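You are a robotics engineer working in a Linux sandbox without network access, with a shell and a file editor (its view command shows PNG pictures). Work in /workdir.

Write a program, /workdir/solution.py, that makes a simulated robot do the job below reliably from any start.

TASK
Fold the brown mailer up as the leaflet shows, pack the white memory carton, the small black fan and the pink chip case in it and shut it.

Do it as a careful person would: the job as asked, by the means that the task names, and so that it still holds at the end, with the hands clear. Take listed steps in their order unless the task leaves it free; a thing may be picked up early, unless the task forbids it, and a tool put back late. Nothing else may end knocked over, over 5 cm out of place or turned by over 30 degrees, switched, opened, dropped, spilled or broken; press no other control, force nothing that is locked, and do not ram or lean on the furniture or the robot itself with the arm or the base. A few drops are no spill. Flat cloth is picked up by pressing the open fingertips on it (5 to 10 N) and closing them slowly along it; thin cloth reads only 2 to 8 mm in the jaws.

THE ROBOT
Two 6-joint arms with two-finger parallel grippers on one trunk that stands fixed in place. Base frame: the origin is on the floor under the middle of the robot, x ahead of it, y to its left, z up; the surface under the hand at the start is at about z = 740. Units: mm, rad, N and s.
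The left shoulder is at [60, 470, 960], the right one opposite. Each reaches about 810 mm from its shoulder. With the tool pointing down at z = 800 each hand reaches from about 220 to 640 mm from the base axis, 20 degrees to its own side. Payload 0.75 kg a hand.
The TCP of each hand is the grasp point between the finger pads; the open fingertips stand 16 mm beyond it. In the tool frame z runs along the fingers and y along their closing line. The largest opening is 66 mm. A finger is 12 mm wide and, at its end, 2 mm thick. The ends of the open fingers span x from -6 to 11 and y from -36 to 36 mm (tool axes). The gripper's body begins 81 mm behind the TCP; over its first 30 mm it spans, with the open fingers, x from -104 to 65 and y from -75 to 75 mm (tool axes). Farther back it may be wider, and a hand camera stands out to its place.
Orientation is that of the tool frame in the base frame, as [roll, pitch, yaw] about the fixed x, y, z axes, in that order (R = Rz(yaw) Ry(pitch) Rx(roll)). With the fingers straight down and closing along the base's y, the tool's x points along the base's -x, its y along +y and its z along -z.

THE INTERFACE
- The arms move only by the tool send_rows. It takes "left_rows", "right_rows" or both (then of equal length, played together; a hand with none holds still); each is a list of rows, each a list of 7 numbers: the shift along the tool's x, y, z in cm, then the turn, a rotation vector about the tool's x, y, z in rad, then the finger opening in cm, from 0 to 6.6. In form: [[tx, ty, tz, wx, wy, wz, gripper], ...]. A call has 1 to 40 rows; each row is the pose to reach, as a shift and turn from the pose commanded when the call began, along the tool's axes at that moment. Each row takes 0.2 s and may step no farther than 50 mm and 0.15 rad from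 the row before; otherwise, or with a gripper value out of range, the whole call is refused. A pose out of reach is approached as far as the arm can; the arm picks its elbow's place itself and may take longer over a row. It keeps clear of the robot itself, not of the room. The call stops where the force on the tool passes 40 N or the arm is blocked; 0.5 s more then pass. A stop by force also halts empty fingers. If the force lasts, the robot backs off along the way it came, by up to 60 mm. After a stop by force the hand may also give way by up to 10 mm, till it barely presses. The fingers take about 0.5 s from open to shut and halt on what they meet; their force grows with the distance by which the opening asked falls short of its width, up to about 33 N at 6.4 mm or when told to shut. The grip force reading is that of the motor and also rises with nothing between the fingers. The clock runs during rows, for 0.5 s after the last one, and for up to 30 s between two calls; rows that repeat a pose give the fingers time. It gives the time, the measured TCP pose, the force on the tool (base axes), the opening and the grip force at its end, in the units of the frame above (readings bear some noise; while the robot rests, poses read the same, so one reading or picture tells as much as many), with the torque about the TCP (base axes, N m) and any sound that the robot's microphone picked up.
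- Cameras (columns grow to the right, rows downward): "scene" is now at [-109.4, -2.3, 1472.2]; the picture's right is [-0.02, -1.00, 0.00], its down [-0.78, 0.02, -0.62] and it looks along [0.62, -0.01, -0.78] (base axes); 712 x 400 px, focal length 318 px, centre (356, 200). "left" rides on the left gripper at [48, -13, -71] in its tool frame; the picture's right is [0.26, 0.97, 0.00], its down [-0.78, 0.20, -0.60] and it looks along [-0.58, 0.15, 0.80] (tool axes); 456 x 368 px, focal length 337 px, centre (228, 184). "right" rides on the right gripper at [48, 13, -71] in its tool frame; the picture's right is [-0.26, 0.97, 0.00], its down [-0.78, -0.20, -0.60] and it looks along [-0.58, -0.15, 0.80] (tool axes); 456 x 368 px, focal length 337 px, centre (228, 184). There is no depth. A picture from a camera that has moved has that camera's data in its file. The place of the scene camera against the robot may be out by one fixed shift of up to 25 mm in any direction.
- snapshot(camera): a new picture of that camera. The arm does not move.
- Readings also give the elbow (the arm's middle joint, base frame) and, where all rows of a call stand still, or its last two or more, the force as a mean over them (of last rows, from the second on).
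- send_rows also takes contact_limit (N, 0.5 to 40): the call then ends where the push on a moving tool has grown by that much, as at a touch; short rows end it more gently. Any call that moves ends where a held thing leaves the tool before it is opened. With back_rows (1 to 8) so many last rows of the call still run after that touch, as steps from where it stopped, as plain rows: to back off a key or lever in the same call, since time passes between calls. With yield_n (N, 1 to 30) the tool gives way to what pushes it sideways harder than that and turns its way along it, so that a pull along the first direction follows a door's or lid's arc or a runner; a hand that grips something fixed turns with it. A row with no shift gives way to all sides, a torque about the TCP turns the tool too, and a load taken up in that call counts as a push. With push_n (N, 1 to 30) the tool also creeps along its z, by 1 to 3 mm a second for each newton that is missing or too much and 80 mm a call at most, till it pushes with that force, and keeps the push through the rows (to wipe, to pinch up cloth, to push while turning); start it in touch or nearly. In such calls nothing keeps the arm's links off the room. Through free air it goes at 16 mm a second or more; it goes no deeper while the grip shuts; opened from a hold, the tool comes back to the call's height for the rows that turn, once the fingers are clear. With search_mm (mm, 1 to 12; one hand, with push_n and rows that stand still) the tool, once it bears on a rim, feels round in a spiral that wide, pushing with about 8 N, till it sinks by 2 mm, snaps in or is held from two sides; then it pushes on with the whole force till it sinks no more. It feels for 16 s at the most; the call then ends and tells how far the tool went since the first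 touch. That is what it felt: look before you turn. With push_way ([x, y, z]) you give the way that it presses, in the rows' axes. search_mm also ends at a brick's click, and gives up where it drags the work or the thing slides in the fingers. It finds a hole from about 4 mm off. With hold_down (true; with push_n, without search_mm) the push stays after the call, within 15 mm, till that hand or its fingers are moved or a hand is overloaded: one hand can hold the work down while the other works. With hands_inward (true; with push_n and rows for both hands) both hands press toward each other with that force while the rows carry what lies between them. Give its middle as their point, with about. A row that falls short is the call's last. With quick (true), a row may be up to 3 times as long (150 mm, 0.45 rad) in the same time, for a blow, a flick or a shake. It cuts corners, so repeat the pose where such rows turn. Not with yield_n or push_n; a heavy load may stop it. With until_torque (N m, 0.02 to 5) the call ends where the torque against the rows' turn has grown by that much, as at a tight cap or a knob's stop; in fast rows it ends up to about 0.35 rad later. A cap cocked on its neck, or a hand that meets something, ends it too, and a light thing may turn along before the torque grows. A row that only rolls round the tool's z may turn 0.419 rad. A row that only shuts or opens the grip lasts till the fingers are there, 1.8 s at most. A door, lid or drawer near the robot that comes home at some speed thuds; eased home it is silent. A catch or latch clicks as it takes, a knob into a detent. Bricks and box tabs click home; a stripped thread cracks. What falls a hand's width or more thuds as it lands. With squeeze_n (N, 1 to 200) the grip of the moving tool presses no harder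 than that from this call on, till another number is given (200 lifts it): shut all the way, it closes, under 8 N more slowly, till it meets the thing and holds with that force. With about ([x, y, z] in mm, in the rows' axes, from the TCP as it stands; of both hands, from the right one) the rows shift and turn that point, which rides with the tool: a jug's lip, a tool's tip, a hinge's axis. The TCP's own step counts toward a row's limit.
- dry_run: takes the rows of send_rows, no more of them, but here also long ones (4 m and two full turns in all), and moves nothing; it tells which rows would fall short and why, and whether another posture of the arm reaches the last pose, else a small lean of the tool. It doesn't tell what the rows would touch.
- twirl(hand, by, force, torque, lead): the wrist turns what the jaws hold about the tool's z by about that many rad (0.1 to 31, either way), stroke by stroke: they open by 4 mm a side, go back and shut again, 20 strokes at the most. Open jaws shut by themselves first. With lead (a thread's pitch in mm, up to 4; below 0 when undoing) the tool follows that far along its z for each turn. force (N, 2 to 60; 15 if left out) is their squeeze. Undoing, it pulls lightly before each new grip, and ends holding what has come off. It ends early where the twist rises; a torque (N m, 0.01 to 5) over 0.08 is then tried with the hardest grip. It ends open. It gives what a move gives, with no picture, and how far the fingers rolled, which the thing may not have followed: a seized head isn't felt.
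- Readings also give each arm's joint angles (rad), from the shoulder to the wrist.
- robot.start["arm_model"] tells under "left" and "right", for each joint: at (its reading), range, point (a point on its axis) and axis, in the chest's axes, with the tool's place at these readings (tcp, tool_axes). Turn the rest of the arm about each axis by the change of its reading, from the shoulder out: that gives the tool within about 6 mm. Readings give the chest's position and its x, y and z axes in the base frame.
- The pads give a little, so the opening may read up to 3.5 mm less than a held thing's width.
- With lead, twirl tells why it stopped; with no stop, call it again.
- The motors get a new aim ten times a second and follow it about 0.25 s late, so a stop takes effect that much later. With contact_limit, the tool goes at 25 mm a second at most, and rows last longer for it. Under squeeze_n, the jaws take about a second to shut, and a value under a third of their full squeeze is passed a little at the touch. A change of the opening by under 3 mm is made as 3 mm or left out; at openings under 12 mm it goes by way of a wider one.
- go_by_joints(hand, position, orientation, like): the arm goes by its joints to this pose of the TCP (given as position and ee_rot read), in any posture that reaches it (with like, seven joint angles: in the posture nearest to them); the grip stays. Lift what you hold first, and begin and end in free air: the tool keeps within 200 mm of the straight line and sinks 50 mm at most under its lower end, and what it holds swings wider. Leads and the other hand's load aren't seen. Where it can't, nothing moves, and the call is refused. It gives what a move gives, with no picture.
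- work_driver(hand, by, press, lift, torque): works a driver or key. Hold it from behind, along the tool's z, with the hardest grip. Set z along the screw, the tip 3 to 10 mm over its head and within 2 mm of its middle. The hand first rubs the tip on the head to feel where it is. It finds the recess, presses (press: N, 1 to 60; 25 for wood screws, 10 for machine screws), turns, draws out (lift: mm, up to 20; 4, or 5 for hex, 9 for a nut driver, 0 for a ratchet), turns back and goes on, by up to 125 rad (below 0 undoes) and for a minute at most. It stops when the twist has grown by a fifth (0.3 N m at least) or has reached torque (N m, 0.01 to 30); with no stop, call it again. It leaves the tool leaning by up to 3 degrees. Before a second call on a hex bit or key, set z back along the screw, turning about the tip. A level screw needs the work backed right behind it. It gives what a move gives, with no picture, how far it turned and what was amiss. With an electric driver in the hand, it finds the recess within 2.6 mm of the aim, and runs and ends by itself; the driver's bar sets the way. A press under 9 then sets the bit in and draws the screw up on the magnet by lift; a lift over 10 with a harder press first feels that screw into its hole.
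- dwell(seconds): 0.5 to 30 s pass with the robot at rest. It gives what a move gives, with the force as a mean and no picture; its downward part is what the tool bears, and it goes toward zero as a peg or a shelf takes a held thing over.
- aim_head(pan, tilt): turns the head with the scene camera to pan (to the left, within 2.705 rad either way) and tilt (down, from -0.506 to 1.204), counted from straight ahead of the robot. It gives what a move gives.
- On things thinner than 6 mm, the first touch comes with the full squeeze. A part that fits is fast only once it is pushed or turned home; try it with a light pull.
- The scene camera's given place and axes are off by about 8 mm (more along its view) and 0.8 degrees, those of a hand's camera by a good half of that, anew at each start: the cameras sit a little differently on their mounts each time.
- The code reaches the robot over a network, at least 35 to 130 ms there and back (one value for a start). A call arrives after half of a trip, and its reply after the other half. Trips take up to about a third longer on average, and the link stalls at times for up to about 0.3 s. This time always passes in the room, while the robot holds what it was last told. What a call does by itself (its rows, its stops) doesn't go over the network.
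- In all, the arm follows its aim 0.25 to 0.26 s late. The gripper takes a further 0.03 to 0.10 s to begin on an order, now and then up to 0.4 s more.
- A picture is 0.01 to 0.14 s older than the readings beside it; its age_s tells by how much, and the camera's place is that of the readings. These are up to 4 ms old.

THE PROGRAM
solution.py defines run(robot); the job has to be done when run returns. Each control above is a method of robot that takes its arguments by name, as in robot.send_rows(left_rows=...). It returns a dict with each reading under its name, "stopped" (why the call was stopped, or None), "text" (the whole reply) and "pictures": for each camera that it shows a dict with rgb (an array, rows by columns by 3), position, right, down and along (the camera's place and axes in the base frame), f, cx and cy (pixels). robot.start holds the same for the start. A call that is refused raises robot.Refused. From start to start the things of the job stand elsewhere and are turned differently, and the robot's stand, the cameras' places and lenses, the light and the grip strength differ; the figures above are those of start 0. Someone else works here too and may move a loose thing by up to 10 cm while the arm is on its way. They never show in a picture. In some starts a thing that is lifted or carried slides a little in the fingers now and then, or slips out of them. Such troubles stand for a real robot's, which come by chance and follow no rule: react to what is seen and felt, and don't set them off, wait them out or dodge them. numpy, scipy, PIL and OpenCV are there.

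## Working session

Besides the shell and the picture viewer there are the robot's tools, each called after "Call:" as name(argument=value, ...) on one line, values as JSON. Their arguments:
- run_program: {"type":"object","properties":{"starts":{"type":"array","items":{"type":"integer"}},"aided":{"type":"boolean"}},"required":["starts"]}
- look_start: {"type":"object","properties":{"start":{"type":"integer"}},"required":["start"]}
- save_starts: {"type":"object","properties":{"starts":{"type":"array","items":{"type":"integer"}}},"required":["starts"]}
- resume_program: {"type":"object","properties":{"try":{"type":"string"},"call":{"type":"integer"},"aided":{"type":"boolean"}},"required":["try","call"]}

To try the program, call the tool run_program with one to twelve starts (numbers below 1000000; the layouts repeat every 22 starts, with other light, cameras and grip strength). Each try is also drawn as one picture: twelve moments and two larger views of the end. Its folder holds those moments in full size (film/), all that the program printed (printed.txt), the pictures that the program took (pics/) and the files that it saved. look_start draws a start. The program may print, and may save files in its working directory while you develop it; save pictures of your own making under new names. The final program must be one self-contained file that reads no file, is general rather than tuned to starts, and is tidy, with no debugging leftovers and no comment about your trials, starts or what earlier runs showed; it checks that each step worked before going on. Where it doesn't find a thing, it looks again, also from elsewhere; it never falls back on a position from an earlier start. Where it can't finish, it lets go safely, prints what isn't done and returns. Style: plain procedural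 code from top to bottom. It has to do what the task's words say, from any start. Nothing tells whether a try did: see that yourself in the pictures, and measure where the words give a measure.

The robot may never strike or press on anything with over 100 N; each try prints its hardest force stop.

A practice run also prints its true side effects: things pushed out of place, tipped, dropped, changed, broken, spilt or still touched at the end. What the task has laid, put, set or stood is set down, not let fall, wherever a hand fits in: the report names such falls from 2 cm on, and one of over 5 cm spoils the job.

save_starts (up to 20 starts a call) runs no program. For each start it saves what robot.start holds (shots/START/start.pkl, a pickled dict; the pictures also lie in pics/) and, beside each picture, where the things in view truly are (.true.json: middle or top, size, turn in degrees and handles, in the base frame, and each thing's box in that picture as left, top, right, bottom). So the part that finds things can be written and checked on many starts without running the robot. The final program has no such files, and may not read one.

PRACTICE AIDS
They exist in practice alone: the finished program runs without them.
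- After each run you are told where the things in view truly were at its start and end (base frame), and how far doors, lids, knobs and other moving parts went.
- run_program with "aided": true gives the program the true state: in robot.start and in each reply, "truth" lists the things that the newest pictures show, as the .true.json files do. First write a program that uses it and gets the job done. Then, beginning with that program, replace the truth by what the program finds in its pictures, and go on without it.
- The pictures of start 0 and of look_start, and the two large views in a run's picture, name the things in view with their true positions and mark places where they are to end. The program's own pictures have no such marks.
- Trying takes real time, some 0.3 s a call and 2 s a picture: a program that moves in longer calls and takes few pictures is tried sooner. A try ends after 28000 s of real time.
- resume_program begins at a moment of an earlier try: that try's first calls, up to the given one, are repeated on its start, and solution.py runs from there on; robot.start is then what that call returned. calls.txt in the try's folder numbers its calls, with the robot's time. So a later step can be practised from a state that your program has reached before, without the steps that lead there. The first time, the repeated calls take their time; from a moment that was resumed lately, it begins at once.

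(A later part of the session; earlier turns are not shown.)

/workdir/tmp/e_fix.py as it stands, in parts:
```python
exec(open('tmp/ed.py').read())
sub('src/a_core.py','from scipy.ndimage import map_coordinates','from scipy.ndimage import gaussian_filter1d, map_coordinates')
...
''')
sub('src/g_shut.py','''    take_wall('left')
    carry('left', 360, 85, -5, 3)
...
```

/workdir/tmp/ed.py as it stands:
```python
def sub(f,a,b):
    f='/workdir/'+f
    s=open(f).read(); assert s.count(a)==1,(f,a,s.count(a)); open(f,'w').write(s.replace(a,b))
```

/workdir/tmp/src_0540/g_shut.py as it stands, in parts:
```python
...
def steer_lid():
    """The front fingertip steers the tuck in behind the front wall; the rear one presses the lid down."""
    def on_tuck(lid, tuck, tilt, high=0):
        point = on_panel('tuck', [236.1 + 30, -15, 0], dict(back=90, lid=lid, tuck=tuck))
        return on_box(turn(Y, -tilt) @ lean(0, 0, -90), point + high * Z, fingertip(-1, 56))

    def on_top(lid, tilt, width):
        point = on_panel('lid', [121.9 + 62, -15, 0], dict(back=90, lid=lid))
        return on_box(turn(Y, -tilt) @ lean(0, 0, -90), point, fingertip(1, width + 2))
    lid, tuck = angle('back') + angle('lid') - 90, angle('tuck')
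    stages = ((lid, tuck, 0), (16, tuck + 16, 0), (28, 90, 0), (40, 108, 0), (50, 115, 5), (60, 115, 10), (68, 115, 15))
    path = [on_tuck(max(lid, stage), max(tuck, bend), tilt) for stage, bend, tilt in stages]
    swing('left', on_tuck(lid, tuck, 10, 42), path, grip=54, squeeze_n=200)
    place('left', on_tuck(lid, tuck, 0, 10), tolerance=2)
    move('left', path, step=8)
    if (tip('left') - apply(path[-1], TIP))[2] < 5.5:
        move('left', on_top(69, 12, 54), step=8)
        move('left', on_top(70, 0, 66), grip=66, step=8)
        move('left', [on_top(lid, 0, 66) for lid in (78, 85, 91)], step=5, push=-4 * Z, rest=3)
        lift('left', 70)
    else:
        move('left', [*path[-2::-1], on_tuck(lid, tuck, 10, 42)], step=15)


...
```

View /workdir/tmp/a.png

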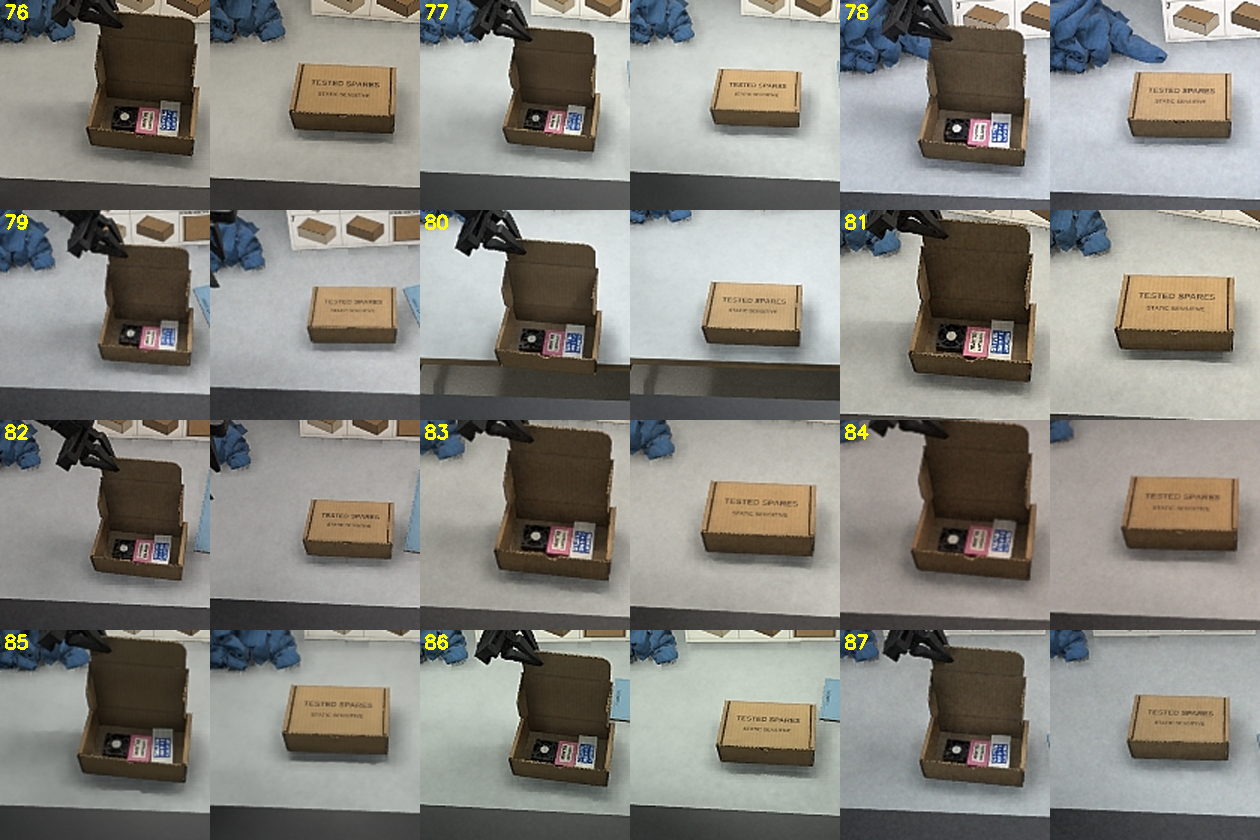

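```bash
cd /workdir; grep -h 'LOOK.*shut:' runs/08[23]_*/out.txt | cut -c1-130 | awk '{$1="";$2="";$3="";print}' | head -30; echo; grep -h 'END' runs/08[23]_*/out.txt | grep -o 'bw=[0-9]*\|lid=[0-9]*' | paste - - | sort | uniq -c; grep -l press_lid runs/*/out.txt; grep -h -B1 -A1 press_lid runs/0[78]*/out.txt | cut -c1-140 | head -40
```

```text
   shut:11 t1114 (399,97,-0) was box0,2,-1,t0 lid=90 tk=90 bw=92 | err box-2,2,-1,t0 True 4s
   shut:11 t1020 (404,103,0) was lid=89 tk=90 bw=92 | err True 3s
   shut:11 t1073 (397,97,1) was box-1,2,-1,t0 lid=90 tk=90 bw=91 | err box-1,2,0,t0 True 3s
   shut:11 t975 (406,101,0) was box-2,2,0,t0 lid=89 tk=90 bw=92 | err box-3,1,0,t0 True 3s
   shut:11 t989 (408,97,1) was lid=90 tk=90 bw=91 | err True 3s
   shut:11 t1018 (401,101,0) was lid=89 tk=90 bw=91 | err box0,-2,0,t0 True 4s
   shut:11 t954 (402,98,0) was box-1,2,0,t0 lid=90 tk=88 bw=91 | err box-1,2,0,t0 True 3s
   shut:11 t1009 (410,96,0) was box-1,2,-1,t0 lid=90 tk=90 bw=91 | err box-1,2,-1,t0 Rw-4 True 3s
   shut:11 t969 (395,108,-1) was lid=90 tk=90 bw=91 | err True 4s
   shut:11 t992 (408,102,0) was box0,2,0,t0 lid=90 tk=90 bw=91 | err True 4s
   shut:11 t997 (401,98,0) was box-2,2,-1,t0 lid=90 tk=90 bw=91 | err box-2,3,0,t0 True 4s
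   shut:11 t1024 (393,96,0) was lid=90 tk=88 bw=91 | err True 4s
   shut:11 t951 (408,98,-0) was lid=90 tk=90 bw=92 | err True 4s
   shut:11 t1059 (412,102,0) was lid=92 tk=88 bw=91 | err True 4s
   shut:11 t1000 (405,99,1) was lid=94 tk=84 bw=90 | err True 5s
   shut:11 t1020 (407,96,1) was lid=94 tk=86 bw=92 | err True 4s
   shut:11 t981 (393,91,-2) was lid=90 tk=94 bw=91 | err True 4s
   shut:11 t973 (412,101,0) was lid=90 tk=90 bw=91 | err True 4s
   shut:11 t982 (409,100,1) was lid=92 tk=89 bw=90 | err True 4s
   shut:11 t1022 (405,97,0) was lid=90 tk=84 bw=92 | err True 4s
   shut:11 t1022 (408,106,0) was lid=90 tk=90 bw=91 | err True 4s
   shut:11 t1018 (411,101,1) was lid=90 tk=90 bw=91 | err True 4s
   shut:11 t1016 (405,101,0) was lid=90 tk=90 bw=91 | err True 4s

      1 bw=90	lid=92
      1 bw=91	lid=
      1 bw=91	lid=90
      7 bw=91	lid=91
      2 bw=91	lid=92
runs/071_start15/out.txt
runs/071_start17/out.txt
runs/071_start3/out.txt
runs/072_start18/out.txt
497 LOOK 34 shut_lid:20 t983 (400,97,-0) was box-2,2,-1,t0 lid=35 tk=63 bw=92 | err box-1,2,0,t0 Rt-5 Ri+6 True 1s
498 press_lid:7 l 1,2,195 g49.6/0 F-6,6,0  box-1,2,0,t0
499 press_lid:8 l 0,1,69 g49.4/0 F-5,6,29 fw=91 lid=87 tk=35 box42,-1,3,t0
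500 press_lid:9 l -1,3,122 g49.8/0 F-0,-0,-4 lid=55 tk=53 box41,0,3,t0
501 park:3 l -59,234,220 g65.7/0 F6,-2,-0 lid=46 box41,0,3,t0
504 LOOK 35 press_lid:10 t997 (400,97,-0) was box41,0,3,t0 lid=90 bw=90 | err box41,0,3,t0 Rt-5 Ri+6 lid+44 tk+8 False 1s
509 LOOK 36 press_lid:10 t1001 (400,97,-0) was box41,0,3,t0 fw=89 bw=90 lid=90 tk=63 Lf=90 Lb=90 Lw=93 Lo=89 Lt=82 Li=98 Rf=90 Rb=90 Rw=89 R
509 GIVEUP the mailer does not look as it should ['shut', 'press_lid', 'look', 'attempts']
510 let_go:7 l -20,233,220 g65.7/0 F-4,1,-1  box41,0,3,t0
--
561 LOOK 38 shut_lid:20 t1080 (400,99,-1) was box-3,1,-1,t0 lid=33 tk=61 bw=91 | err box-2,0,-1,t0  True 1s
562 press_lid:7 l 4,3,195 g50.0/0 F-8,6,-1  box-2,0,-1,t0
563 press_lid:8 l 3,0,70 g49.6/0 F-8,7,30 fw=91 lid=88 tk=30 box41,-4,2,t0
564 press_lid:9 l 4,3,122 g50.0/0 F-0,-0,-5 lid=57 tk=51 box40,-3,2,t0
565 park:3 l -61,235,221 g65.9/0 F6,-3,-0 lid=46 box41,-3,1,t0
568 LOOK 39 press_lid:10 t1094 (400,99,-1) was box41,-3,1,t0 lid=90 bw=90 | err box41,-3,1,t0 lid+44 tk+8 False 1s
573 LOOK 40 press_lid:10 t1098 (442,99,1) was box41,-3,1,t0 fw=92 bw=82 lid=61 tk=33 Lf=85 Lb=88 Lw=92 Lo=102 Lt=66 Li=98 Rf=96 Rb=90 Rw=93 
574 press_lid:7 l -8,3,174 g50.0/0 F-7,6,-1  box-1,-4,-1,t0
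575 press_lid:8 l -10,3,69 g49.8/0 F-6,6,33 lid=89 tk=12 box27,-9,0,t0
576 press_lid:9 l -11,4,122 g50.0/0 F0,-0,-4 lid=60 tk=36 box27,-9,0,t0
577 park:3 l -55,239,220 g65.9/0 F9,-2,1 lid=50 box27,-8,0,t0
581 LOOK 41 press_lid:10 t1115 (472,96,2) was box27,-8,0,t0 lid=50 bw=91 | err box-2,-4,0,t0 Rt-7 Rf+6 Lt-15 Lo+13 Lf-5 True 1s
582 press_lid:7 l -18,3,178 g50.0/0 F-7,6,-1  box-2,-4,0,t0
583 STOP press_lid:8 stopped in row 21 (left hand): the force on the tool passed its limit at 46 N (the reading []
583 press_lid:8 l -22,5,70 g50.0/0 F-1,-2,3 lid=88 tk=23 box19,-11,0,t0
584 press_lid:9 l -22,8,136 g50.0/0 F-0,-0,-5 lid=54 tk=32 box18,-11,0,t0
590 LOOK 42 press_lid:10 t1130 (492,90,2) was box18,-11,0,t0 lid=51 bw=92 | err box-2,-5,-1,t0 Rt-7 Rf+6 Lt-15 Lo+13 Lf-5 True 1s
590 GIVEUP the lid does not shut ['shut', 'press_lid', 'attempts']
591 let_go:7 l -70,246,225 g65.9/0 F4,-0,2  box-2,-5,-1,t0
--
588 LOOK 40 shut_lid:20 t1158 (400,106,-1) was  lid=83 tk=104 bw=90 | err  Rw-19 tk+8 True 1s
589 press_lid:7 l -35,3,133 g49.9/0 F-4,6,0  
590 press_lid:8 l -34,0,74 g49.6/0 F-7,6,30 lid=86 Rw=115 tk=93 box9,-8,1,t0
591 press_lid:9 l -38,4,123 g49.9/0 F-1,1,-5 Rw=119 box7,-5,1,t0
595 LOOK 41 press_lid:10 t1171 (406,101,0) was box7,-5,1,t0 lid=86 bw=90 | err  Rw-30 tk+11 True 1s
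595 END t 1170.7 fw=89 Ro=90 Rf=90 bw=90 Rt=83 Lf=90 Lo=90 Rb=90 Ri=97 Lb=90 Lt=82 Li=98 Lw=90 lid=86 Rw=119 tk=93
--
584 LOOK 37 shut:22 t1153 (399,99,-1) was box2,1,-2,t0 lid=81 tk=102 bw=90 | err  Rw-4 tk+5 True 4s
585 press_lid:4 l -38,6,132 g50.0/0 F-6,7,0  
586 press_lid:5 l -33,-2,78 g50.0/0 F-7,9,36  box8,-9,0,t0
```

```bash
cd /workdir; for r in runs/08[23]_*; do echo -n "${r:5} "; grep 'steer_lid' $r/out.txt | tail -2 | cut -d' ' -f4- | tr '\n' '|' | cut -c1-150; echo; done
```

```text
082_start22 
082_start24 -38,-14,63 g66.0/0 F3,-3,5 lid=91 tk=88 box0,2,-1,t0|-39,-15,134 g66.0/0 F-2,0,-4  box0,2,-1,t0|

082_start25 -37,-14,64 g66.0/0 F3,-3,6 lid=90 tk=89 |-39,-17,135 g66.0/0 F1,-2,-4  |

082_start26 -38,-16,63 g66.1/0 F3,-3,5 lid=92 tk=88 box-1,2,-1,t0|-38,-16,135 g66.1/0 F-1,1,-4  box-1,2,-1,t0|

082_start27 -37,-16,64 g66.0/0 F-1,1,10 lid=91 tk=88 box-2,2,0,t0|-36,-17,131 g66.0/0 F-0,0,-4  box-2,2,0,t0|

082_start30 -37,-14,63 g66.1/0 F2,-2,11 lid=91 tk=88 |-39,-15,133 g66.1/0 F-1,1,-4  |

082_start32 -37,-15,63 g66.1/0 F2,-3,10 lid=91 tk=88 |-39,-15,132 g66.1/0 F-0,-0,-4  |

082_start33 -38,-14,62 g66.0/0 F2,-2,6 lid=92 tk=88 box-1,2,0,t0|-39,-15,134 g66.0/0 F-0,1,-5  box-1,2,0,t0|

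082_start37 -38,-14,63 g66.1/0 F2,-2,6 lid=92 tk=88 box-1,2,-1,t0|-38,-14,132 g66.1/0 F-1,-0,-5  box-1,2,-1,t0|

082_start53 -37,-14,63 g65.9/0 F3,-3,6 lid=91 tk=88 |-38,-15,134 g65.9/0 F-0,-0,-4  |

082_start58 -36,-16,63 g65.9/0 F3,-2,12 lid=92 tk=88 box0,2,0,t0|-39,-15,135 g65.9/0 F-1,2,-5  box0,2,0,t0|

082_start60 -38,-13,63 g65.9/0 F4,-3,7 lid=90 tk=90 box-2,2,-1,t0|-38,-16,131 g65.9/0 F0,1,-5  box-2,2,-1,t0|

083_start20 -37,-15,62 g66.0/0 F2,-2,6  |-38,-16,134 g66.0/0 F-1,2,-5  |

083_start21 -38,-15,63 g66.1/0 F2,-2,5  |-38,-15,133 g65.8/0 F0,1,-5  |

083_start44 -38,-14,62 g65.9/0 F2,-2,7  |-39,-16,133 g65.9/0 F-0,-1,-6  |

083_start45 -38,-14,63 g66.1/0 F0,-1,7  |-39,-14,133 g66.1/0 F1,0,-4  |

083_start50 -38,-15,63 g66.1/0 F0,-1,6  |-38,-16,134 g66.1/0 F4,-4,-4  |

083_start51 -38,-16,63 g66.0/0 F2,-2,6  |-38,-17,134 g66.0/0 F1,-1,-4  |

083_start56 -38,-14,64 g65.7/0 F1,-1,12  |-38,-15,133 g66.0/0 F-1,1,-4  |

083_start57 -37,-14,63 g66.0/0 F3,-2,5  |-38,-15,132 g66.0/0 F2,-1,-5  |

083_start59 -38,-14,63 g65.9/0 F2,-3,8  |-37,-15,134 g65.9/0 F0,-0,-4  |

083_start61 -38,-14,64 g66.0/0 F2,-2,6  |-38,-14,135 g66.0/0 F-0,-0,-5  |

083_start62 -36,-14,63 g66.1/0 F3,-1,8  |-39,-15,134 g66.1/0 F-0,1,-5  |

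083_start63 -37,-14,63 g66.0/0 F1,-0,12  |-38,-14,131 g66.0/0 F-1,-0,-5  |
```

```bash
cd /workdir; python3 - <<'E'
exec(open('tmp/ed.py').read())
sub('src/g_shut.py',"for lid in (78, 85, 91)], step=5, push=-4 * Z, rest=3)","for lid in (78, 85, 91)], step=5, push=-7 * Z, rest=3)")
E
cat src/*.py > solution.py; cp solution.py tmp/solution_0630.py; diff solution.py tmp/solution_0540.py; python3 -c "import solution; print('ok')"
```

```text
1622c1622
<         move('left', [on_top(lid, 0, 66) for lid in (78, 85, 91)], step=5, push=-7 * Z, rest=3)
---
>         move('left', [on_top(lid, 0, 66) for lid in (78, 85, 91)], step=5, push=-4 * Z, rest=3)
ok
```

Call:
run_program(starts=[88,89,90,91,92,93,94,95,96,97,101,104])

```text
start 88: the program ran to its end; ended at 1059 s after 488 calls; force stops 0; side effects: none; picture: runs/089_start88/film.png
truly, at the start (base frame, mm): brown mailer middle [340.0, 214.0, 741.0], turned -112.0 degrees; white memory carton middle [369.0, -131.0, 756.0], turned -86.0 degrees; brown mailer inside top [343.0, 213.0, 743.0], turned -112.0 degrees; small black fan middle [285.0, -137.0, 756.0], turned -82.0 degrees; pink chip case middle [451.0, -126.0, 756.0], turned -91.0 degrees; order board middle [369.0, -131.0, 744.0], turned -86.0 degrees; brown mailer right inner wall middle [264.0, 30.0, 741.0], turned to 0.0 degrees (shut 90.0, open 0.0); brown mailer right back ear middle [376.0, 68.0, 741.0], turned to 0.0 degrees (shut 90.0, open 0.0); brown mailer right wall top middle [277.0, 62.0, 741.0], turned to 0.0 degrees (shut 90.0, open 0.0); brown mailer right lid wing middle [465.0, 44.0, 741.0], turned to 0.0 degrees (shut 90.0, open 0.0); brown mailer right outer wall middle [291.0, 94.0, 741.0], turned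 to -0.0 degrees (shut 90.0, open 0.0); brown mailer front wall middle [256.0, 248.0, 741.0], turned to 0.0 degrees (shut 90.0, open 0.0); brown mailer right front ear middle [211.0, 136.0, 741.0], turned to -0.0 degrees (shut 90.0, open 0.0); brown mailer back wall middle [424.0, 180.0, 741.0], turned to -0.0 degrees (shut 90.0, open 0.0); brown mailer left outer wall middle [389.0, 335.0, 741.0], turned to -0.0 degrees (shut 90.0, open 0.0); brown mailer left front ear middle [303.0, 360.0, 741.0], turned to -0.0 degrees (shut 90.0, open 0.0)
truly, at the end (base frame, mm): brown mailer left wall top middle [402.0, 198.0, 805.0], turned to 80.9 degrees (shut 90.0, open 0.0); brown mailer right wall top middle [410.0, 8.0, 805.0], turned to 84.0 degrees (shut 90.0, open 0.0); order board middle [370.0, -133.0, 744.0], turned -87.0 degrees; brown mailer left outer wall middle [402.0, 201.0, 773.0], turned to 89.6 degrees (shut 90.0, open 0.0); brown mailer left inner wall middle [402.0, 194.0, 775.0], turned to 98.4 degrees (shut 90.0, open 0.0); brown mailer left lid wing middle [403.0, 187.0, 779.0], turned to 96.2 degrees (shut 90.0, open 0.0); brown mailer right outer wall middle [410.0, 4.0, 773.0], turned to 89.6 degrees (shut 90.0, open 0.0); brown mailer right lid wing middle [410.0, 16.0, 779.0], turned to 89.1 degrees (shut 90.0, open 0.0); brown mailer right inner wall middle [410.0, 12.0, 774.0], turned to 95.3 degrees (shut 90.0, open 0.0); brown mailer lid middle [406.0, 103.0, 802.0], turned to 91.3 degrees (shut 90.0, open 0.0); brown mailer front wall middle [347.0, 100.0, 773.0], turned to 89.4 degrees (shut 90.0, open 0.0); brown mailer tuck flap middle [350.0, 101.0, 772.0], turned to 88.3 degrees (shut 90.0, open 0.0); brown mailer back wall middle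 [464.0, 105.0, 773.0], turned to 91.0 degrees (shut 90.0, open 0.0); blue t-shirt middle [652.0, 508.0, 784.0], its own corners (two of the hem, then the upper outer ends) [[558.0, 500.0, 743.0], [662.0, 526.0, 742.0], [571.0, 383.0, 752.0], [584.0, 567.0, 741.0]], the middle of its top edge [761.0, 476.0, 744.0], 12% lying open; red thumb nut middle [528.0, -492.0, 850.0], turned -90.0 degrees; spacer sleeve middle [528.0, -492.0, 825.0], turned -90.0 degrees
truly, parts that move: brown mailer right inner wall turns from 90 (shut) to 0 (open) degrees: 0 at the start, -0.4 to 110.5 on the way, 95.3 at the end; brown mailer right back ear turns from 90 (shut) to 0 (open) degrees: 0 at the start, -74 to 149.7 on the way, 89.5 at the end; brown mailer right wall top turns from 90 (shut) to 0 (open) degrees: 0 at the start, -0.6 to 97.8 on the way, 84 at the end; brown mailer right lid wing turns from 90 (shut) to 0 (open) degrees: 0 at the start, -12.5 to 144.9 on the way, 89.1 at the end; brown mailer right outer wall turns from 90 (shut) to 0 (open) degrees: -0 at the start, -1.7 to 90.5 on the way, 89.6 at the end; brown mailer front wall turns from 90 (shut) to 0 (open) degrees: 0 at the start, 0 to 98.2 on the way, 89.4 at the end; brown mailer right front ear turns from 90 (shut) to 0 (open) degrees: -0 at the start, -0 to 163.4 on the way, 89.6 at the end; brown mailer back wall turns from 90 (shut) to 0 (open) degrees: -0 at the start, -0 to 161 on the way, 91 at the end
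The mailer is folded, packed and shut.

start 89: the program ran to its end; ended at 1002 s after 474 calls; force stops 0; side effects: none; picture: runs/089_start89/film.png
truly, at the start (base frame, mm): brown mailer middle [334.0, 189.0, 741.0], turned -62.0 degrees; white memory carton middle [521.0, -195.0, 756.0], turned 10.0 degrees; brown mailer inside top [337.0, 191.0, 743.0], turned -62.0 degrees; small black fan middle [535.0, -279.0, 756.0], turned 14.0 degrees; pink chip case middle [507.0, -114.0, 756.0], turned 5.0 degrees; brown mailer right inner wall middle [427.0, 13.0, 741.0], turned to 0.0 degrees (shut 90.0, open 0.0); brown mailer right front ear middle [312.0, 40.0, 741.0], turned to -0.0 degrees (shut 90.0, open 0.0); brown mailer front wall middle [254.0, 147.0, 741.0], turned to 0.0 degrees (shut 90.0, open 0.0); brown mailer right wall top middle [411.0, 43.0, 741.0], turned to 0.0 degrees (shut 90.0, open 0.0); brown mailer right outer wall middle [395.0, 74.0, 741.0], turned to -0.0 degrees (shut 90.0, open 0.0); order board middle [521.0, -195.0, 744.0], turned 10.0 degrees; brown mailer back wall middle [414.0, 231.0, 741.0], turned to -0.0 degrees (shut 90.0, open 0.0); brown mailer right back ear middle [469.0, 124.0, 741.0], turned to 0.0 degrees (shut 90.0, open 0.0); brown mailer left outer wall middle [273.0, 304.0, 741.0], turned to -0.0 degrees (shut 90.0, open 0.0); brown mailer left back ear middle [356.0, 338.0, 741.0], turned to 0.0 degrees (shut 90.0, open 0.0); brown mailer left wall top middle [257.0, 335.0, 741.0], turned to 0.0 degrees (shut 90.0, open 0.0)
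truly, at the end (base frame, mm): brown mailer left wall top middle [400.0, 200.0, 805.0], turned to 80.9 degrees (shut 90.0, open 0.0); brown mailer right wall top middle [404.0, 10.0, 805.0], turned to 83.2 degrees (shut 90.0, open 0.0); brown mailer left outer wall middle [400.0, 204.0, 773.0], turned to 89.6 degrees (shut 90.0, open 0.0); brown mailer left inner wall middle [400.0, 197.0, 775.0], turned to 98.3 degrees (shut 90.0, open 0.0); brown mailer left lid wing middle [401.0, 191.0, 779.0], turned to 93.7 degrees (shut 90.0, open 0.0); brown mailer right outer wall middle [404.0, 7.0, 773.0], turned to 89.6 degrees (shut 90.0, open 0.0); brown mailer right lid wing middle [404.0, 19.0, 779.0], turned to 91.7 degrees (shut 90.0, open 0.0); brown mailer right inner wall middle [403.0, 14.0, 774.0], turned to 96.1 degrees (shut 90.0, open 0.0); brown mailer lid middle [402.0, 105.0, 802.0], turned to 91.4 degrees (shut 90.0, open 0.0); order board middle [521.0, -195.0, 744.0], turned 10.0 degrees; brown mailer front wall middle [342.0, 104.0, 773.0], turned to 89.5 degrees (shut 90.0, open 0.0); brown mailer tuck flap middle [345.0, 104.0, 772.0], turned to 88.2 degrees (shut 90.0, open 0.0); brown mailer back wall middle [460.0, 106.0, 773.0], turned to 90.9 degrees (shut 90.0, open 0.0); blue t-shirt middle [702.0, 458.0, 784.0], its own corners (two of the hem, then the upper outer ends) [[608.0, 450.0, 743.0], [712.0, 476.0, 742.0], [621.0, 333.0, 752.0], [634.0, 517.0, 741.0]], the middle of its top edge [811.0, 426.0, 744.0], 12% lying open
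truly, parts that move: brown mailer right inner wall turns from 90 (shut) to 0 (open) degrees: 0 at the start, 0 to 110.3 on the way, 96.1 at the end; brown mailer right front ear turns from 90 (shut) to 0 (open) degrees: -0 at the start, -0 to 163.7 on the way, 90 at the end; brown mailer front wall turns from 90 (shut) to 0 (open) degrees: 0 at the start, 0 to 100.3 on the way, 89.5 at the end; brown mailer right wall top turns from 90 (shut) to 0 (open) degrees: 0 at the start, -0.1 to 98.8 on the way, 83.2 at the end; brown mailer right outer wall turns from 90 (shut) to 0 (open) degrees: -0 at the start, -1.8 to 90.5 on the way, 89.6 at the end; brown mailer back wall turns from 90 (shut) to 0 (open) degrees: -0 at the start, -0 to 162.6 on the way, 90.9 at the end; brown mailer right back ear turns from 90 (shut) to 0 (open) degrees: 0 at the start, -78.8 to 156.4 on the way, 90 at the end; brown mailer left outer wall turns from 90 (shut) to 0 (open) degrees: -0 at the start, -0 to 90.6 on the way, 89.6 at the end
The mailer is folded, packed and shut.

start 90: the program ran to its end; ended at 1061 s after 493 calls; force stops 0; side effects: none; picture: runs/089_start90/film.png
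truly, at the start (base frame, mm): brown mailer middle [383.0, 177.0, 741.0], turned -74.0 degrees; white memory carton middle [478.0, -255.0, 756.0], turned 60.0 degrees; brown mailer inside top [387.0, 178.0, 743.0], turned -74.0 degrees; small black fan middle [552.0, -298.0, 756.0], turned 64.0 degrees; pink chip case middle [407.0, -214.0, 756.0], turned 55.0 degrees; brown mailer right front ear middle [330.0, 36.0, 741.0], turned to -0.0 degrees (shut 90.0, open 0.0); brown mailer front wall middle [297.0, 153.0, 741.0], turned to 0.0 degrees (shut 90.0, open 0.0); brown mailer right outer wall middle [419.0, 52.0, 741.0], turned to -0.0 degrees (shut 90.0, open 0.0); brown mailer right wall top middle [428.0, 18.0, 741.0], turned to 0.0 degrees (shut 90.0, open 0.0); order board middle [478.0, -255.0, 744.0], turned 60.0 degrees; brown mailer right inner wall middle [437.0, -15.0, 741.0], turned to 0.0 degrees (shut 90.0, open 0.0); brown mailer left front ear middle [265.0, 270.0, 741.0], turned to -0.0 degrees (shut 90.0, open 0.0); brown mailer right back ear middle [502.0, 84.0, 741.0], turned to 0.0 degrees (shut 90.0, open 0.0); brown mailer back wall middle [471.0, 201.0, 741.0], turned to -0.0 degrees (shut 90.0, open 0.0); brown mailer left outer wall middle [348.0, 302.0, 741.0], turned to -0.0 degrees (shut 90.0, open 0.0); brown mailer left wall top middle [339.0, 336.0, 741.0], turned to 0.0 degrees (shut 90.0, open 0.0)
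truly, at the end (base frame, mm): brown mailer left wall top middle [401.0, 197.0, 805.0], turned to 82.3 degrees (shut 90.0, open 0.0); brown mailer right wall top middle [398.0, 6.0, 805.0], turned to 81.3 degrees (shut 90.0, open 0.0); brown mailer left outer wall middle [401.0, 200.0, 773.0], turned to 89.6 degrees (shut 90.0, open 0.0); brown mailer left lid wing middle [402.0, 187.0, 779.0], turned to 93.3 degrees (shut 90.0, open 0.0); brown mailer left inner wall middle [401.0, 193.0, 774.0], turned to 96.9 degrees (shut 90.0, open 0.0); brown mailer right outer wall middle [398.0, 3.0, 773.0], turned to 89.6 degrees (shut 90.0, open 0.0); brown mailer right lid wing middle [400.0, 15.0, 779.0], turned to 92.0 degrees (shut 90.0, open 0.0); brown mailer right inner wall middle [399.0, 10.0, 775.0], turned to 98.0 degrees (shut 90.0, open 0.0); brown mailer lid middle [401.0, 101.0, 802.0], turned to 91.5 degrees (shut 90.0, open 0.0); order board middle [478.0, -255.0, 744.0], turned 60.0 degrees; brown mailer front wall middle [341.0, 102.0, 773.0], turned to 89.6 degrees (shut 90.0, open 0.0); brown mailer tuck flap middle [344.0, 102.0, 772.0], turned to 88.1 degrees (shut 90.0, open 0.0); brown mailer back wall middle [458.0, 101.0, 773.0], turned to 90.8 degrees (shut 90.0, open 0.0)
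truly, parts that move: brown mailer right front ear turns from 90 (shut) to 0 (open) degrees: -0 at the start, -0 to 158.3 on the way, 89.6 at the end; brown mailer front wall turns from 90 (shut) to 0 (open) degrees: 0 at the start, 0 to 99.9 on the way, 89.6 at the end; brown mailer right outer wall turns from 90 (shut) to 0 (open) degrees: -0 at the start, -1.6 to 90.5 on the way, 89.6 at the end; brown mailer right wall top turns from 90 (shut) to 0 (open) degrees: 0 at the start, -0.2 to 98.9 on the way, 81.3 at the end; brown mailer right inner wall turns from 90 (shut) to 0 (open) degrees: 0 at the start, 0 to 112 on the way, 98 at the end; brown mailer left front ear turns from 90 (shut) to 0 (open) degrees: -0 at the start, -1.5 to 166.6 on the way, 89.5 at the end; brown mailer right back ear turns from 90 (shut) to 0 (open) degrees: 0 at the start, -44.2 to 153.9 on the way, 89.5 at the end; brown mailer back wall turns from 90 (shut) to 0 (open) degrees: -0 at the start, -0 to 162.3 on the way, 90.8 at the end
The mailer is folded, packed and shut.

start 91: the program ran to its end; ended at 1023 s after 457 calls; force stops 0; side effects: none; picture: runs/089_start91/film.png
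truly, at the start (base frame, mm): brown mailer middle [407.0, 194.0, 741.0], turned -90.0 degrees; white memory carton middle [469.0, -188.0, 756.0], turned -84.0 degrees; brown mailer inside top [411.0, 194.0, 743.0], turned -90.0 degrees; small black fan middle [385.0, -197.0, 756.0], turned -80.0 degrees; pink chip case middle [551.0, -179.0, 756.0], turned -89.0 degrees; brown mailer right inner wall middle [408.0, -6.0, 741.0], turned to 0.0 degrees (shut 90.0, open 0.0); order board middle [469.0, -188.0, 744.0], turned -84.0 degrees; brown mailer right front ear middle [318.0, 72.0, 741.0], turned to -0.0 degrees (shut 90.0, open 0.0); brown mailer front wall middle [317.0, 193.0, 741.0], turned to 0.0 degrees (shut 90.0, open 0.0); brown mailer right wall top middle [408.0, 29.0, 741.0], turned to 0.0 degrees (shut 90.0, open 0.0); brown mailer right outer wall middle [408.0, 64.0, 741.0], turned to -0.0 degrees (shut 90.0, open 0.0); brown mailer right back ear middle [497.0, 73.0, 741.0], turned to 0.0 degrees (shut 90.0, open 0.0); brown mailer back wall middle [498.0, 194.0, 741.0], turned to -0.0 degrees (shut 90.0, open 0.0); brown mailer left front ear middle [318.0, 315.0, 741.0], turned to -0.0 degrees (shut 90.0, open 0.0); brown mailer left outer wall middle [407.0, 324.0, 741.0], turned to -0.0 degrees (shut 90.0, open 0.0); brown mailer left wall top middle [407.0, 358.0, 741.0], turned to 0.0 degrees (shut 90.0, open 0.0)
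truly, at the end (base frame, mm): brown mailer left wall top middle [400.0, 199.0, 805.0], turned to 80.9 degrees (shut 90.0, open 0.0); brown mailer right wall top middle [403.0, 9.0, 805.0], turned to 82.8 degrees (shut 90.0, open 0.0); brown mailer left outer wall middle [400.0, 202.0, 773.0], turned to 89.6 degrees (shut 90.0, open 0.0); brown mailer left lid wing middle [401.0, 190.0, 779.0], turned to 91.7 degrees (shut 90.0, open 0.0); brown mailer left inner wall middle [400.0, 195.0, 775.0], turned to 98.4 degrees (shut 90.0, open 0.0); brown mailer right outer wall middle [403.0, 5.0, 773.0], turned to 89.6 degrees (shut 90.0, open 0.0); brown mailer right lid wing middle [404.0, 18.0, 779.0], turned to 93.3 degrees (shut 90.0, open 0.0); brown mailer right inner wall middle [403.0, 12.0, 774.0], turned to 96.5 degrees (shut 90.0, open 0.0); order board middle [469.0, -188.0, 744.0], turned -84.0 degrees; brown mailer lid middle [402.0, 104.0, 802.0], turned to 91.4 degrees (shut 90.0, open 0.0); brown mailer front wall middle [343.0, 103.0, 773.0], turned to 89.5 degrees (shut 90.0, open 0.0); brown mailer tuck flap middle [346.0, 103.0, 772.0], turned to 88.1 degrees (shut 90.0, open 0.0); brown mailer back wall middle [460.0, 105.0, 773.0], turned to 90.9 degrees (shut 90.0, open 0.0); blue t-shirt middle [701.0, 508.0, 784.0], its own corners (two of the hem, then the upper outer ends) [[608.0, 500.0, 743.0], [712.0, 526.0, 742.0], [621.0, 383.0, 752.0], [633.0, 567.0, 741.0]], the middle of its top edge [811.0, 477.0, 744.0], 12% lying open; red thumb nut middle [578.0, -492.0, 850.0], turned -90.0 degrees
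truly, parts that move: brown mailer right inner wall turns from 90 (shut) to 0 (open) degrees: 0 at the start, 0 to 110.9 on the way, 96.5 at the end; brown mailer right front ear turns from 90 (shut) to 0 (open) degrees: -0 at the start, -0 to 161.4 on the way, 90.6 at the end; brown mailer front wall turns from 90 (shut) to 0 (open) degrees: 0 at the start, 0 to 99.9 on the way, 89.5 at the end; brown mailer right wall top turns from 90 (shut) to 0 (open) degrees: 0 at the start, -0.2 to 98.7 on the way, 82.8 at the end; brown mailer right outer wall turns from 90 (shut) to 0 (open) degrees: -0 at the start, -1.8 to 90.6 on the way, 89.6 at the end; brown mailer right back ear turns from 90 (shut) to 0 (open) degrees: 0 at the start, -44.2 to 158.6 on the way, 89.9 at the end; brown mailer back wall turns from 90 (shut) to 0 (open) degrees: -0 at the start, -0 to 162.3 on the way, 90.9 at the end; brown mailer left front ear turns from 90 (shut) to 0 (open) degrees: -0 at the start, -0.2 to 166.9 on the way, 89.6 at the end
The mailer is folded, packed and shut.

start 92: the program ran to its end; ended at 1040 s after 479 calls; force stops 0; side effects: none; picture: runs/089_start92/film.png
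truly, at the start (base frame, mm): brown mailer middle [405.0, 150.0, 742.0], turned -70.0 degrees; white memory carton middle [384.0, -255.0, 756.0], turned -125.0 degrees; brown mailer inside top [409.0, 151.0, 743.0], turned -70.0 degrees; small black fan middle [315.0, -206.0, 756.0], turned -121.0 degrees; pink chip case middle [451.0, -302.0, 756.0], turned -130.0 degrees; order board middle [384.0, -255.0, 744.0], turned -125.0 degrees; brown mailer right inner wall middle [473.0, -37.0, 742.0], turned to 0.0 degrees (shut 90.0, open 0.0); brown mailer front wall middle [320.0, 119.0, 741.0], turned to 0.0 degrees (shut 90.0, open 0.0); brown mailer right front ear middle [363.0, 6.0, 741.0], turned to 0.0 degrees (shut 90.0, open 0.0); brown mailer right wall top middle [461.0, -5.0, 742.0], turned to 0.0 degrees (shut 90.0, open 0.0); brown mailer left front ear middle [280.0, 233.0, 742.0], turned to -0.0 degrees (shut 90.0, open 0.0); brown mailer right outer wall middle [449.0, 28.0, 742.0], turned to -0.0 degrees (shut 90.0, open 0.0); brown mailer left outer wall middle [360.0, 272.0, 742.0], turned to -0.0 degrees (shut 90.0, open 0.0); brown mailer left wall top middle [349.0, 305.0, 742.0], turned to -0.0 degrees (shut 90.0, open 0.0); brown mailer back wall middle [490.0, 181.0, 742.0], turned to 0.1 degrees (shut 90.0, open 0.0); brown mailer right back ear middle [530.0, 67.0, 742.0], turned to -0.0 degrees (shut 90.0, open 0.0)
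truly, at the end (base frame, mm): brown mailer left wall top middle [407.0, 199.0, 805.0], turned to 81.8 degrees (shut 90.0, open 0.0); brown mailer right wall top middle [405.0, 8.0, 805.0], turned to 82.5 degrees (shut 90.0, open 0.0); brown mailer left outer wall middle [407.0, 202.0, 773.0], turned to 89.6 degrees (shut 90.0, open 0.0); brown mailer left lid wing middle [407.0, 189.0, 779.0], turned to 93.4 degrees (shut 90.0, open 0.0); brown mailer left inner wall middle [407.0, 195.0, 774.0], turned to 97.5 degrees (shut 90.0, open 0.0); brown mailer right outer wall middle [405.0, 5.0, 773.0], turned to 89.6 degrees (shut 90.0, open 0.0); brown mailer right lid wing middle [406.0, 17.0, 779.0], turned to 90.3 degrees (shut 90.0, open 0.0); brown mailer right inner wall middle [405.0, 12.0, 774.0], turned to 96.8 degrees (shut 90.0, open 0.0); order board middle [384.0, -255.0, 744.0], turned -125.0 degrees; brown mailer lid middle [407.0, 103.0, 802.0], turned to 91.4 degrees (shut 90.0, open 0.0); brown mailer front wall middle [347.0, 104.0, 773.0], turned to 89.5 degrees (shut 90.0, open 0.0); brown mailer tuck flap middle [350.0, 104.0, 772.0], turned to 88.2 degrees (shut 90.0, open 0.0); brown mailer back wall middle [465.0, 103.0, 773.0], turned to 90.9 degrees (shut 90.0, open 0.0); blue t-shirt middle [701.0, 458.0, 784.0], its own corners (two of the hem, then the upper outer ends) [[608.0, 450.0, 743.0], [712.0, 476.0, 742.0], [621.0, 333.0, 752.0], [633.0, 517.0, 741.0]], the middle of its top edge [811.0, 427.0, 744.0], 12% lying open
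truly, parts that move: brown mailer right inner wall turns from 90 (shut) to 0 (open) degrees: 0 at the start, 0 to 110 on the way, 96.8 at the end; brown mailer front wall turns from 90 (shut) to 0 (open) degrees: 0 at the start, 0 to 97.4 on the way, 89.5 at the end; brown mailer right front ear turns from 90 (shut) to 0 (open) degrees: 0 at the start, 0 to 162.8 on the way, 89.8 at the end; brown mailer right wall top turns from 90 (shut) to 0 (open) degrees: 0 at the start, -0.1 to 98.2 on the way, 82.5 at the end; brown mailer left front ear turns from 90 (shut) to 0 (open) degrees: -0 at the start, -0.5 to 166.5 on the way, 89.5 at the end; brown mailer right outer wall turns from 90 (shut) to 0 (open) degrees: -0 at the start, -1.8 to 90.5 on the way, 89.6 at the end; brown mailer left outer wall turns from 90 (shut) to 0 (open) degrees: -0 at the start, -0 to 90.6 on the way, 89.6 at the end; brown mailer left wall top turns from 90 (shut) to 0 (open) degrees: -0 at the start, -0.2 to 99.1 on the way, 81.8 at the end
The mailer is folded, packed and shut.

start 93: the program ran to its end; ended at 1025 s after 486 calls; force stops 0; side effects: none; picture: runs/089_start93/film.png
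truly, at the start (base frame, mm): brown mailer middle [324.0, 231.0, 741.0], turned -96.0 degrees; white memory carton middle [486.0, -197.0, 756.0], turned 32.0 degrees; brown mailer inside top [328.0, 231.0, 743.0], turned -96.0 degrees; small black fan middle [531.0, -269.0, 756.0], turned 36.0 degrees; pink chip case middle [443.0, -128.0, 756.0], turned 27.0 degrees; brown mailer back wall middle [414.0, 221.0, 741.0], turned to -0.0 degrees (shut 90.0, open 0.0); brown mailer lid middle [502.0, 211.0, 741.0], turned to -0.0 degrees (shut 90.0, open 0.0); brown mailer right back ear middle [399.0, 101.0, 741.0], turned to 0.0 degrees (shut 90.0, open 0.0); brown mailer right lid wing middle [490.0, 101.0, 741.0], turned to 0.0 degrees (shut 90.0, open 0.0); brown mailer left back ear middle [426.0, 342.0, 741.0], turned to 0.0 degrees (shut 90.0, open 0.0); brown mailer left lid wing middle [515.0, 321.0, 741.0], turned to 0.0 degrees (shut 90.0, open 0.0); brown mailer right outer wall middle [309.0, 102.0, 741.0], turned to -0.0 degrees (shut 90.0, open 0.0); brown mailer left outer wall middle [338.0, 360.0, 741.0], turned to -0.0 degrees (shut 90.0, open 0.0); brown mailer tuck flap middle [587.0, 201.0, 741.0], turned to -0.0 degrees (shut 90.0, open 0.0); brown mailer right wall top middle [305.0, 67.0, 741.0], turned to 0.0 degrees (shut 90.0, open 0.0); brown mailer front wall middle [234.0, 241.0, 741.0], turned to 0.0 degrees (shut 90.0, open 0.0)
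truly, at the end (base frame, mm): brown mailer left wall top middle [411.0, 197.0, 805.0], turned to 80.9 degrees (shut 90.0, open 0.0); brown mailer right wall top middle [409.0, 7.0, 805.0], turned to 81.8 degrees (shut 90.0, open 0.0); brown mailer left outer wall middle [411.0, 200.0, 773.0], turned to 89.6 degrees (shut 90.0, open 0.0); brown mailer left lid wing middle [412.0, 188.0, 779.0], turned to 91.1 degrees (shut 90.0, open 0.0); brown mailer left inner wall middle [411.0, 193.0, 775.0], turned to 98.4 degrees (shut 90.0, open 0.0); brown mailer right outer wall middle [409.0, 3.0, 773.0], turned to 89.6 degrees (shut 90.0, open 0.0); brown mailer right lid wing middle [410.0, 15.0, 779.0], turned to 90.6 degrees (shut 90.0, open 0.0); brown mailer right inner wall middle [409.0, 10.0, 774.0], turned to 97.5 degrees (shut 90.0, open 0.0); order board middle [486.0, -197.0, 744.0], turned 32.0 degrees; brown mailer lid middle [411.0, 102.0, 802.0], turned to 91.5 degrees (shut 90.0, open 0.0); brown mailer front wall middle [351.0, 102.0, 773.0], turned to 89.6 degrees (shut 90.0, open 0.0); brown mailer tuck flap middle [354.0, 102.0, 772.0], turned to 88.1 degrees (shut 90.0, open 0.0); brown mailer back wall middle [469.0, 101.0, 773.0], turned to 90.8 degrees (shut 90.0, open 0.0); blue t-shirt middle [702.0, 508.0, 784.0], its own corners (two of the hem, then the upper outer ends) [[608.0, 500.0, 743.0], [712.0, 526.0, 742.0], [621.0, 383.0, 752.0], [634.0, 567.0, 741.0]], the middle of its top edge [811.0, 476.0, 744.0], 12% lying open; red thumb nut middle [578.0, -492.0, 850.0], turned -90.0 degrees
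truly, parts that move: brown mailer back wall turns from 90 (shut) to 0 (open) degrees: -0 at the start, -0 to 162.2 on the way, 90.8 at the end; brown mailer lid turns from 90 (shut) to 0 (open) degrees: -0 at the start, -56.5 to 91.5 on the way, 91.5 at the end; brown mailer right back ear turns from 90 (shut) to 0 (open) degrees: 0 at the start, -77.7 to 155 on the way, 91 at the end; brown mailer right lid wing turns from 90 (shut) to 0 (open) degrees: 0 at the start, -17.9 to 152.3 on the way, 90.6 at the end; brown mailer left back ear turns from 90 (shut) to 0 (open) degrees: 0 at the start, -77.7 to 160.6 on the way, 89.5 at the end; brown mailer left lid wing turns from 90 (shut) to 0 (open) degrees: 0 at the start, -0.8 to 153.3 on the way, 91.1 at the end; brown mailer right outer wall turns from 90 (shut) to 0 (open) degrees: -0 at the start, -2.1 to 90.5 on the way, 89.6 at the end; brown mailer left outer wall turns from 90 (shut) to 0 (open) degrees: -0 at the start, -0.2 to 90.5 on the way, 89.6 at the end
The mailer is folded, packed and shut.

start 94: the program ran to its end; ended at 1044 s after 460 calls; force stops 0; side effects: none; picture: runs/089_start94/film.png
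truly, at the start (base frame, mm): brown mailer middle [341.0, 49.0, 741.0], turned -77.0 degrees; white memory carton middle [401.0, -261.0, 756.0], turned -85.0 degrees; brown mailer inside top [345.0, 50.0, 743.0], turned -77.0 degrees; small black fan middle [316.0, -269.0, 756.0], turned -81.0 degrees; pink chip case middle [482.0, -254.0, 756.0], turned -90.0 degrees; order board middle [401.0, -261.0, 744.0], turned -85.0 degrees; brown mailer front wall middle [253.0, 29.0, 741.0], turned to 0.0 degrees (shut 90.0, open 0.0); brown mailer right front ear middle [280.0, -89.0, 741.0], turned to -0.0 degrees (shut 90.0, open 0.0); brown mailer right outer wall middle [369.0, -78.0, 741.0], turned to -0.0 degrees (shut 90.0, open 0.0); brown mailer left front ear middle [227.0, 148.0, 741.0], turned to -0.0 degrees (shut 90.0, open 0.0); brown mailer back wall middle [429.0, 69.0, 741.0], turned to -0.0 degrees (shut 90.0, open 0.0); brown mailer left outer wall middle [312.0, 176.0, 741.0], turned to -0.0 degrees (shut 90.0, open 0.0); brown mailer right wall top middle [377.0, -112.0, 741.0], turned to 0.0 degrees (shut 90.0, open 0.0); red thumb nut middle [578.0, -642.0, 850.0], turned -90.0 degrees; brown mailer right back ear middle [454.0, -50.0, 741.0], turned to 0.0 degrees (shut 90.0, open 0.0); brown mailer left wall top middle [305.0, 210.0, 741.0], turned to 0.0 degrees (shut 90.0, open 0.0)
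truly, at the end (base frame, mm): brown mailer middle [351.0, 92.0, 741.0], turned -94.0 degrees; white memory carton middle [348.0, 46.0, 751.0], turned 178.0 degrees; brown mailer inside top [355.0, 92.0, 743.0], turned -94.0 degrees; small black fan middle [361.0, 134.0, 751.0], turned 175.0 degrees; pink chip case middle [348.0, 87.0, 751.0], turned 178.0 degrees; brown mailer left lid wing middle [401.0, 176.0, 865.0], turned to 89.8 degrees (shut 90.0, open 0.0); brown mailer left wall top middle [358.0, 187.0, 805.0], turned to 82.6 degrees (shut 90.0, open 0.0); brown mailer left outer wall middle [359.0, 190.0, 773.0], turned to 89.6 degrees (shut 90.0, open 0.0); brown mailer left inner wall middle [358.0, 183.0, 774.0], turned to 96.6 degrees (shut 90.0, open 0.0); order board middle [401.0, -261.0, 744.0], turned -85.0 degrees; brown mailer tuck flap middle [428.0, 86.0, 946.0], turned to 1.1 degrees (shut 90.0, open 0.0); brown mailer lid middle [417.0, 87.0, 861.0], turned to -7.5 degrees (shut 90.0, open 0.0); brown mailer front wall middle [292.0, 97.0, 773.0], turned to 89.7 degrees (shut 90.0, open 0.0); brown mailer back wall middle [410.0, 88.0, 773.0], turned to 90.1 degrees (shut 90.0, open 0.0); brown mailer right lid wing middle [388.0, 3.0, 865.0], turned to 93.4 degrees (shut 90.0, open 0.0); brown mailer right wall top middle [344.0, -3.0, 805.0], turned to 81.9 degrees (shut 90.0, open 0.0)
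truly, parts that move: brown mailer front wall turns from 90 (shut) to 0 (open) degrees: 0 at the start, 0 to 97.6 on the way, 89.7 at the end; brown mailer right front ear turns from 90 (shut) to 0 (open) degrees: -0 at the start, -0 to 160.8 on the way, 89.8 at the end; brown mailer right outer wall turns from 90 (shut) to 0 (open) degrees: -0 at the start, -1.8 to 90.6 on the way, 89.6 at the end; brown mailer left front ear turns from 90 (shut) to 0 (open) degrees: -0 at the start, -0.9 to 162.5 on the way, 89.5 at the end; brown mailer back wall turns from 90 (shut) to 0 (open) degrees: -0 at the start, -0 to 161.8 on the way, 90.1 at the end; brown mailer left outer wall turns from 90 (shut) to 0 (open) degrees: -0 at the start, -0 to 90.5 on the way, 89.6 at the end; brown mailer right wall top turns from 90 (shut) to 0 (open) degrees: 0 at the start, -0.1 to 98.9 on the way, 81.9 at the end; brown mailer right back ear turns from 90 (shut) to 0 (open) degrees: 0 at the start, -76.4 to 155.3 on the way, 89.5 at the end
Stopped: the right wing does not stay in. Not done: folding the wings, shutting the lid.

start 95: the program ran to its end; ended at 1056 s after 487 calls; force stops 0; side effects: none; picture: runs/089_start95/film.png
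truly, at the start (base frame, mm): brown mailer middle [281.0, 207.0, 741.0], turned -63.0 degrees; white memory carton middle [506.0, -163.0, 756.0], turned -3.0 degrees; brown mailer inside top [285.0, 209.0, 743.0], turned -63.0 degrees; small black fan middle [503.0, -248.0, 756.0], turned 1.0 degrees; pink chip case middle [510.0, -81.0, 756.0], turned -8.0 degrees; brown mailer back wall middle [362.0, 248.0, 741.0], turned to -0.0 degrees (shut 90.0, open 0.0); brown mailer right back ear middle [415.0, 139.0, 741.0], turned to 0.0 degrees (shut 90.0, open 0.0); brown mailer lid middle [442.0, 288.0, 741.0], turned to -0.0 degrees (shut 90.0, open 0.0); brown mailer right outer wall middle [339.0, 91.0, 741.0], turned to -0.0 degrees (shut 90.0, open 0.0); brown mailer right lid wing middle [492.0, 189.0, 741.0], turned to 0.0 degrees (shut 90.0, open 0.0); brown mailer right wall top middle [355.0, 60.0, 741.0], turned to 0.0 degrees (shut 90.0, open 0.0); brown mailer left back ear middle [307.0, 356.0, 741.0], turned to 0.0 degrees (shut 90.0, open 0.0); brown mailer right inner wall middle [370.0, 29.0, 741.0], turned to 0.0 degrees (shut 90.0, open 0.0); brown mailer front wall middle [200.0, 167.0, 741.0], turned to 0.0 degrees (shut 90.0, open 0.0); brown mailer left lid wing middle [393.0, 387.0, 741.0], turned to 0.0 degrees (shut 90.0, open 0.0); brown mailer right front ear middle [256.0, 59.0, 741.0], turned to -0.0 degrees (shut 90.0, open 0.0)
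truly, at the end (base frame, mm): brown mailer left wall top middle [409.0, 190.0, 805.0], turned to 82.9 degrees (shut 90.0, open 0.0); brown mailer right wall top middle [405.0, 0.0, 805.0], turned to 83.9 degrees (shut 90.0, open 0.0); brown mailer left outer wall middle [409.0, 194.0, 773.0], turned to 89.6 degrees (shut 90.0, open 0.0); brown mailer left inner wall middle [409.0, 187.0, 774.0], turned to 96.4 degrees (shut 90.0, open 0.0); brown mailer left lid wing middle [410.0, 180.0, 779.0], turned to 94.2 degrees (shut 90.0, open 0.0); brown mailer right outer wall middle [405.0, -3.0, 773.0], turned to 89.6 degrees (shut 90.0, open 0.0); brown mailer right lid wing middle [406.0, 9.0, 779.0], turned to 90.8 degrees (shut 90.0, open 0.0); brown mailer right inner wall middle [405.0, 4.0, 774.0], turned to 95.4 degrees (shut 90.0, open 0.0); order board middle [507.0, -165.0, 744.0], turned -3.0 degrees; brown mailer lid middle [408.0, 95.0, 802.0], turned to 91.4 degrees (shut 90.0, open 0.0); brown mailer front wall middle [348.0, 96.0, 773.0], turned to 89.6 degrees (shut 90.0, open 0.0); brown mailer tuck flap middle [351.0, 96.0, 772.0], turned to 88.1 degrees (shut 90.0, open 0.0); brown mailer back wall middle [466.0, 94.0, 773.0], turned to 90.8 degrees (shut 90.0, open 0.0); blue t-shirt middle [652.0, 508.0, 784.0], its own corners (two of the hem, then the upper outer ends) [[558.0, 500.0, 743.0], [662.0, 526.0, 742.0], [571.0, 383.0, 752.0], [584.0, 567.0, 741.0]], the middle of its top edge [761.0, 476.0, 744.0], 12% lying open; red thumb nut middle [528.0, -492.0, 850.0], turned -90.0 degrees; spacer sleeve middle [528.0, -492.0, 825.0], turned -90.0 degrees
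truly, parts that move: brown mailer back wall turns from 90 (shut) to 0 (open) degrees: -0 at the start, -0 to 162.3 on the way, 90.8 at the end; brown mailer right back ear turns from 90 (shut) to 0 (open) degrees: 0 at the start, -78.1 to 146.7 on the way, 89.5 at the end; brown mailer lid turns from 90 (shut) to 0 (open) degrees: -0 at the start, -59 to 91.5 on the way, 91.4 at the end; brown mailer right outer wall turns from 90 (shut) to 0 (open) degrees: -0 at the start, -1.7 to 90.4 on the way, 89.6 at the end; brown mailer right lid wing turns from 90 (shut) to 0 (open) degrees: 0 at the start, -11.9 to 152.6 on the way, 90.8 at the end; brown mailer right wall top turns from 90 (shut) to 0 (open) degrees: 0 at the start, -0.2 to 98.2 on the way, 83.9 at the end; brown mailer left back ear turns from 90 (shut) to 0 (open) degrees: 0 at the start, -78.1 to 162.2 on the way, 89.5 at the end; brown mailer right inner wall turns from 90 (shut) to 0 (open) degrees: 0 at the start, -0.1 to 111.1 on the way, 95.4 at the end
The mailer is folded, packed and shut.

start 96: the program ran to its end; ended at 1050 s after 481 calls; force stops 1, the hardest at 40 N; side effects: none; picture: runs/089_start96/film.png
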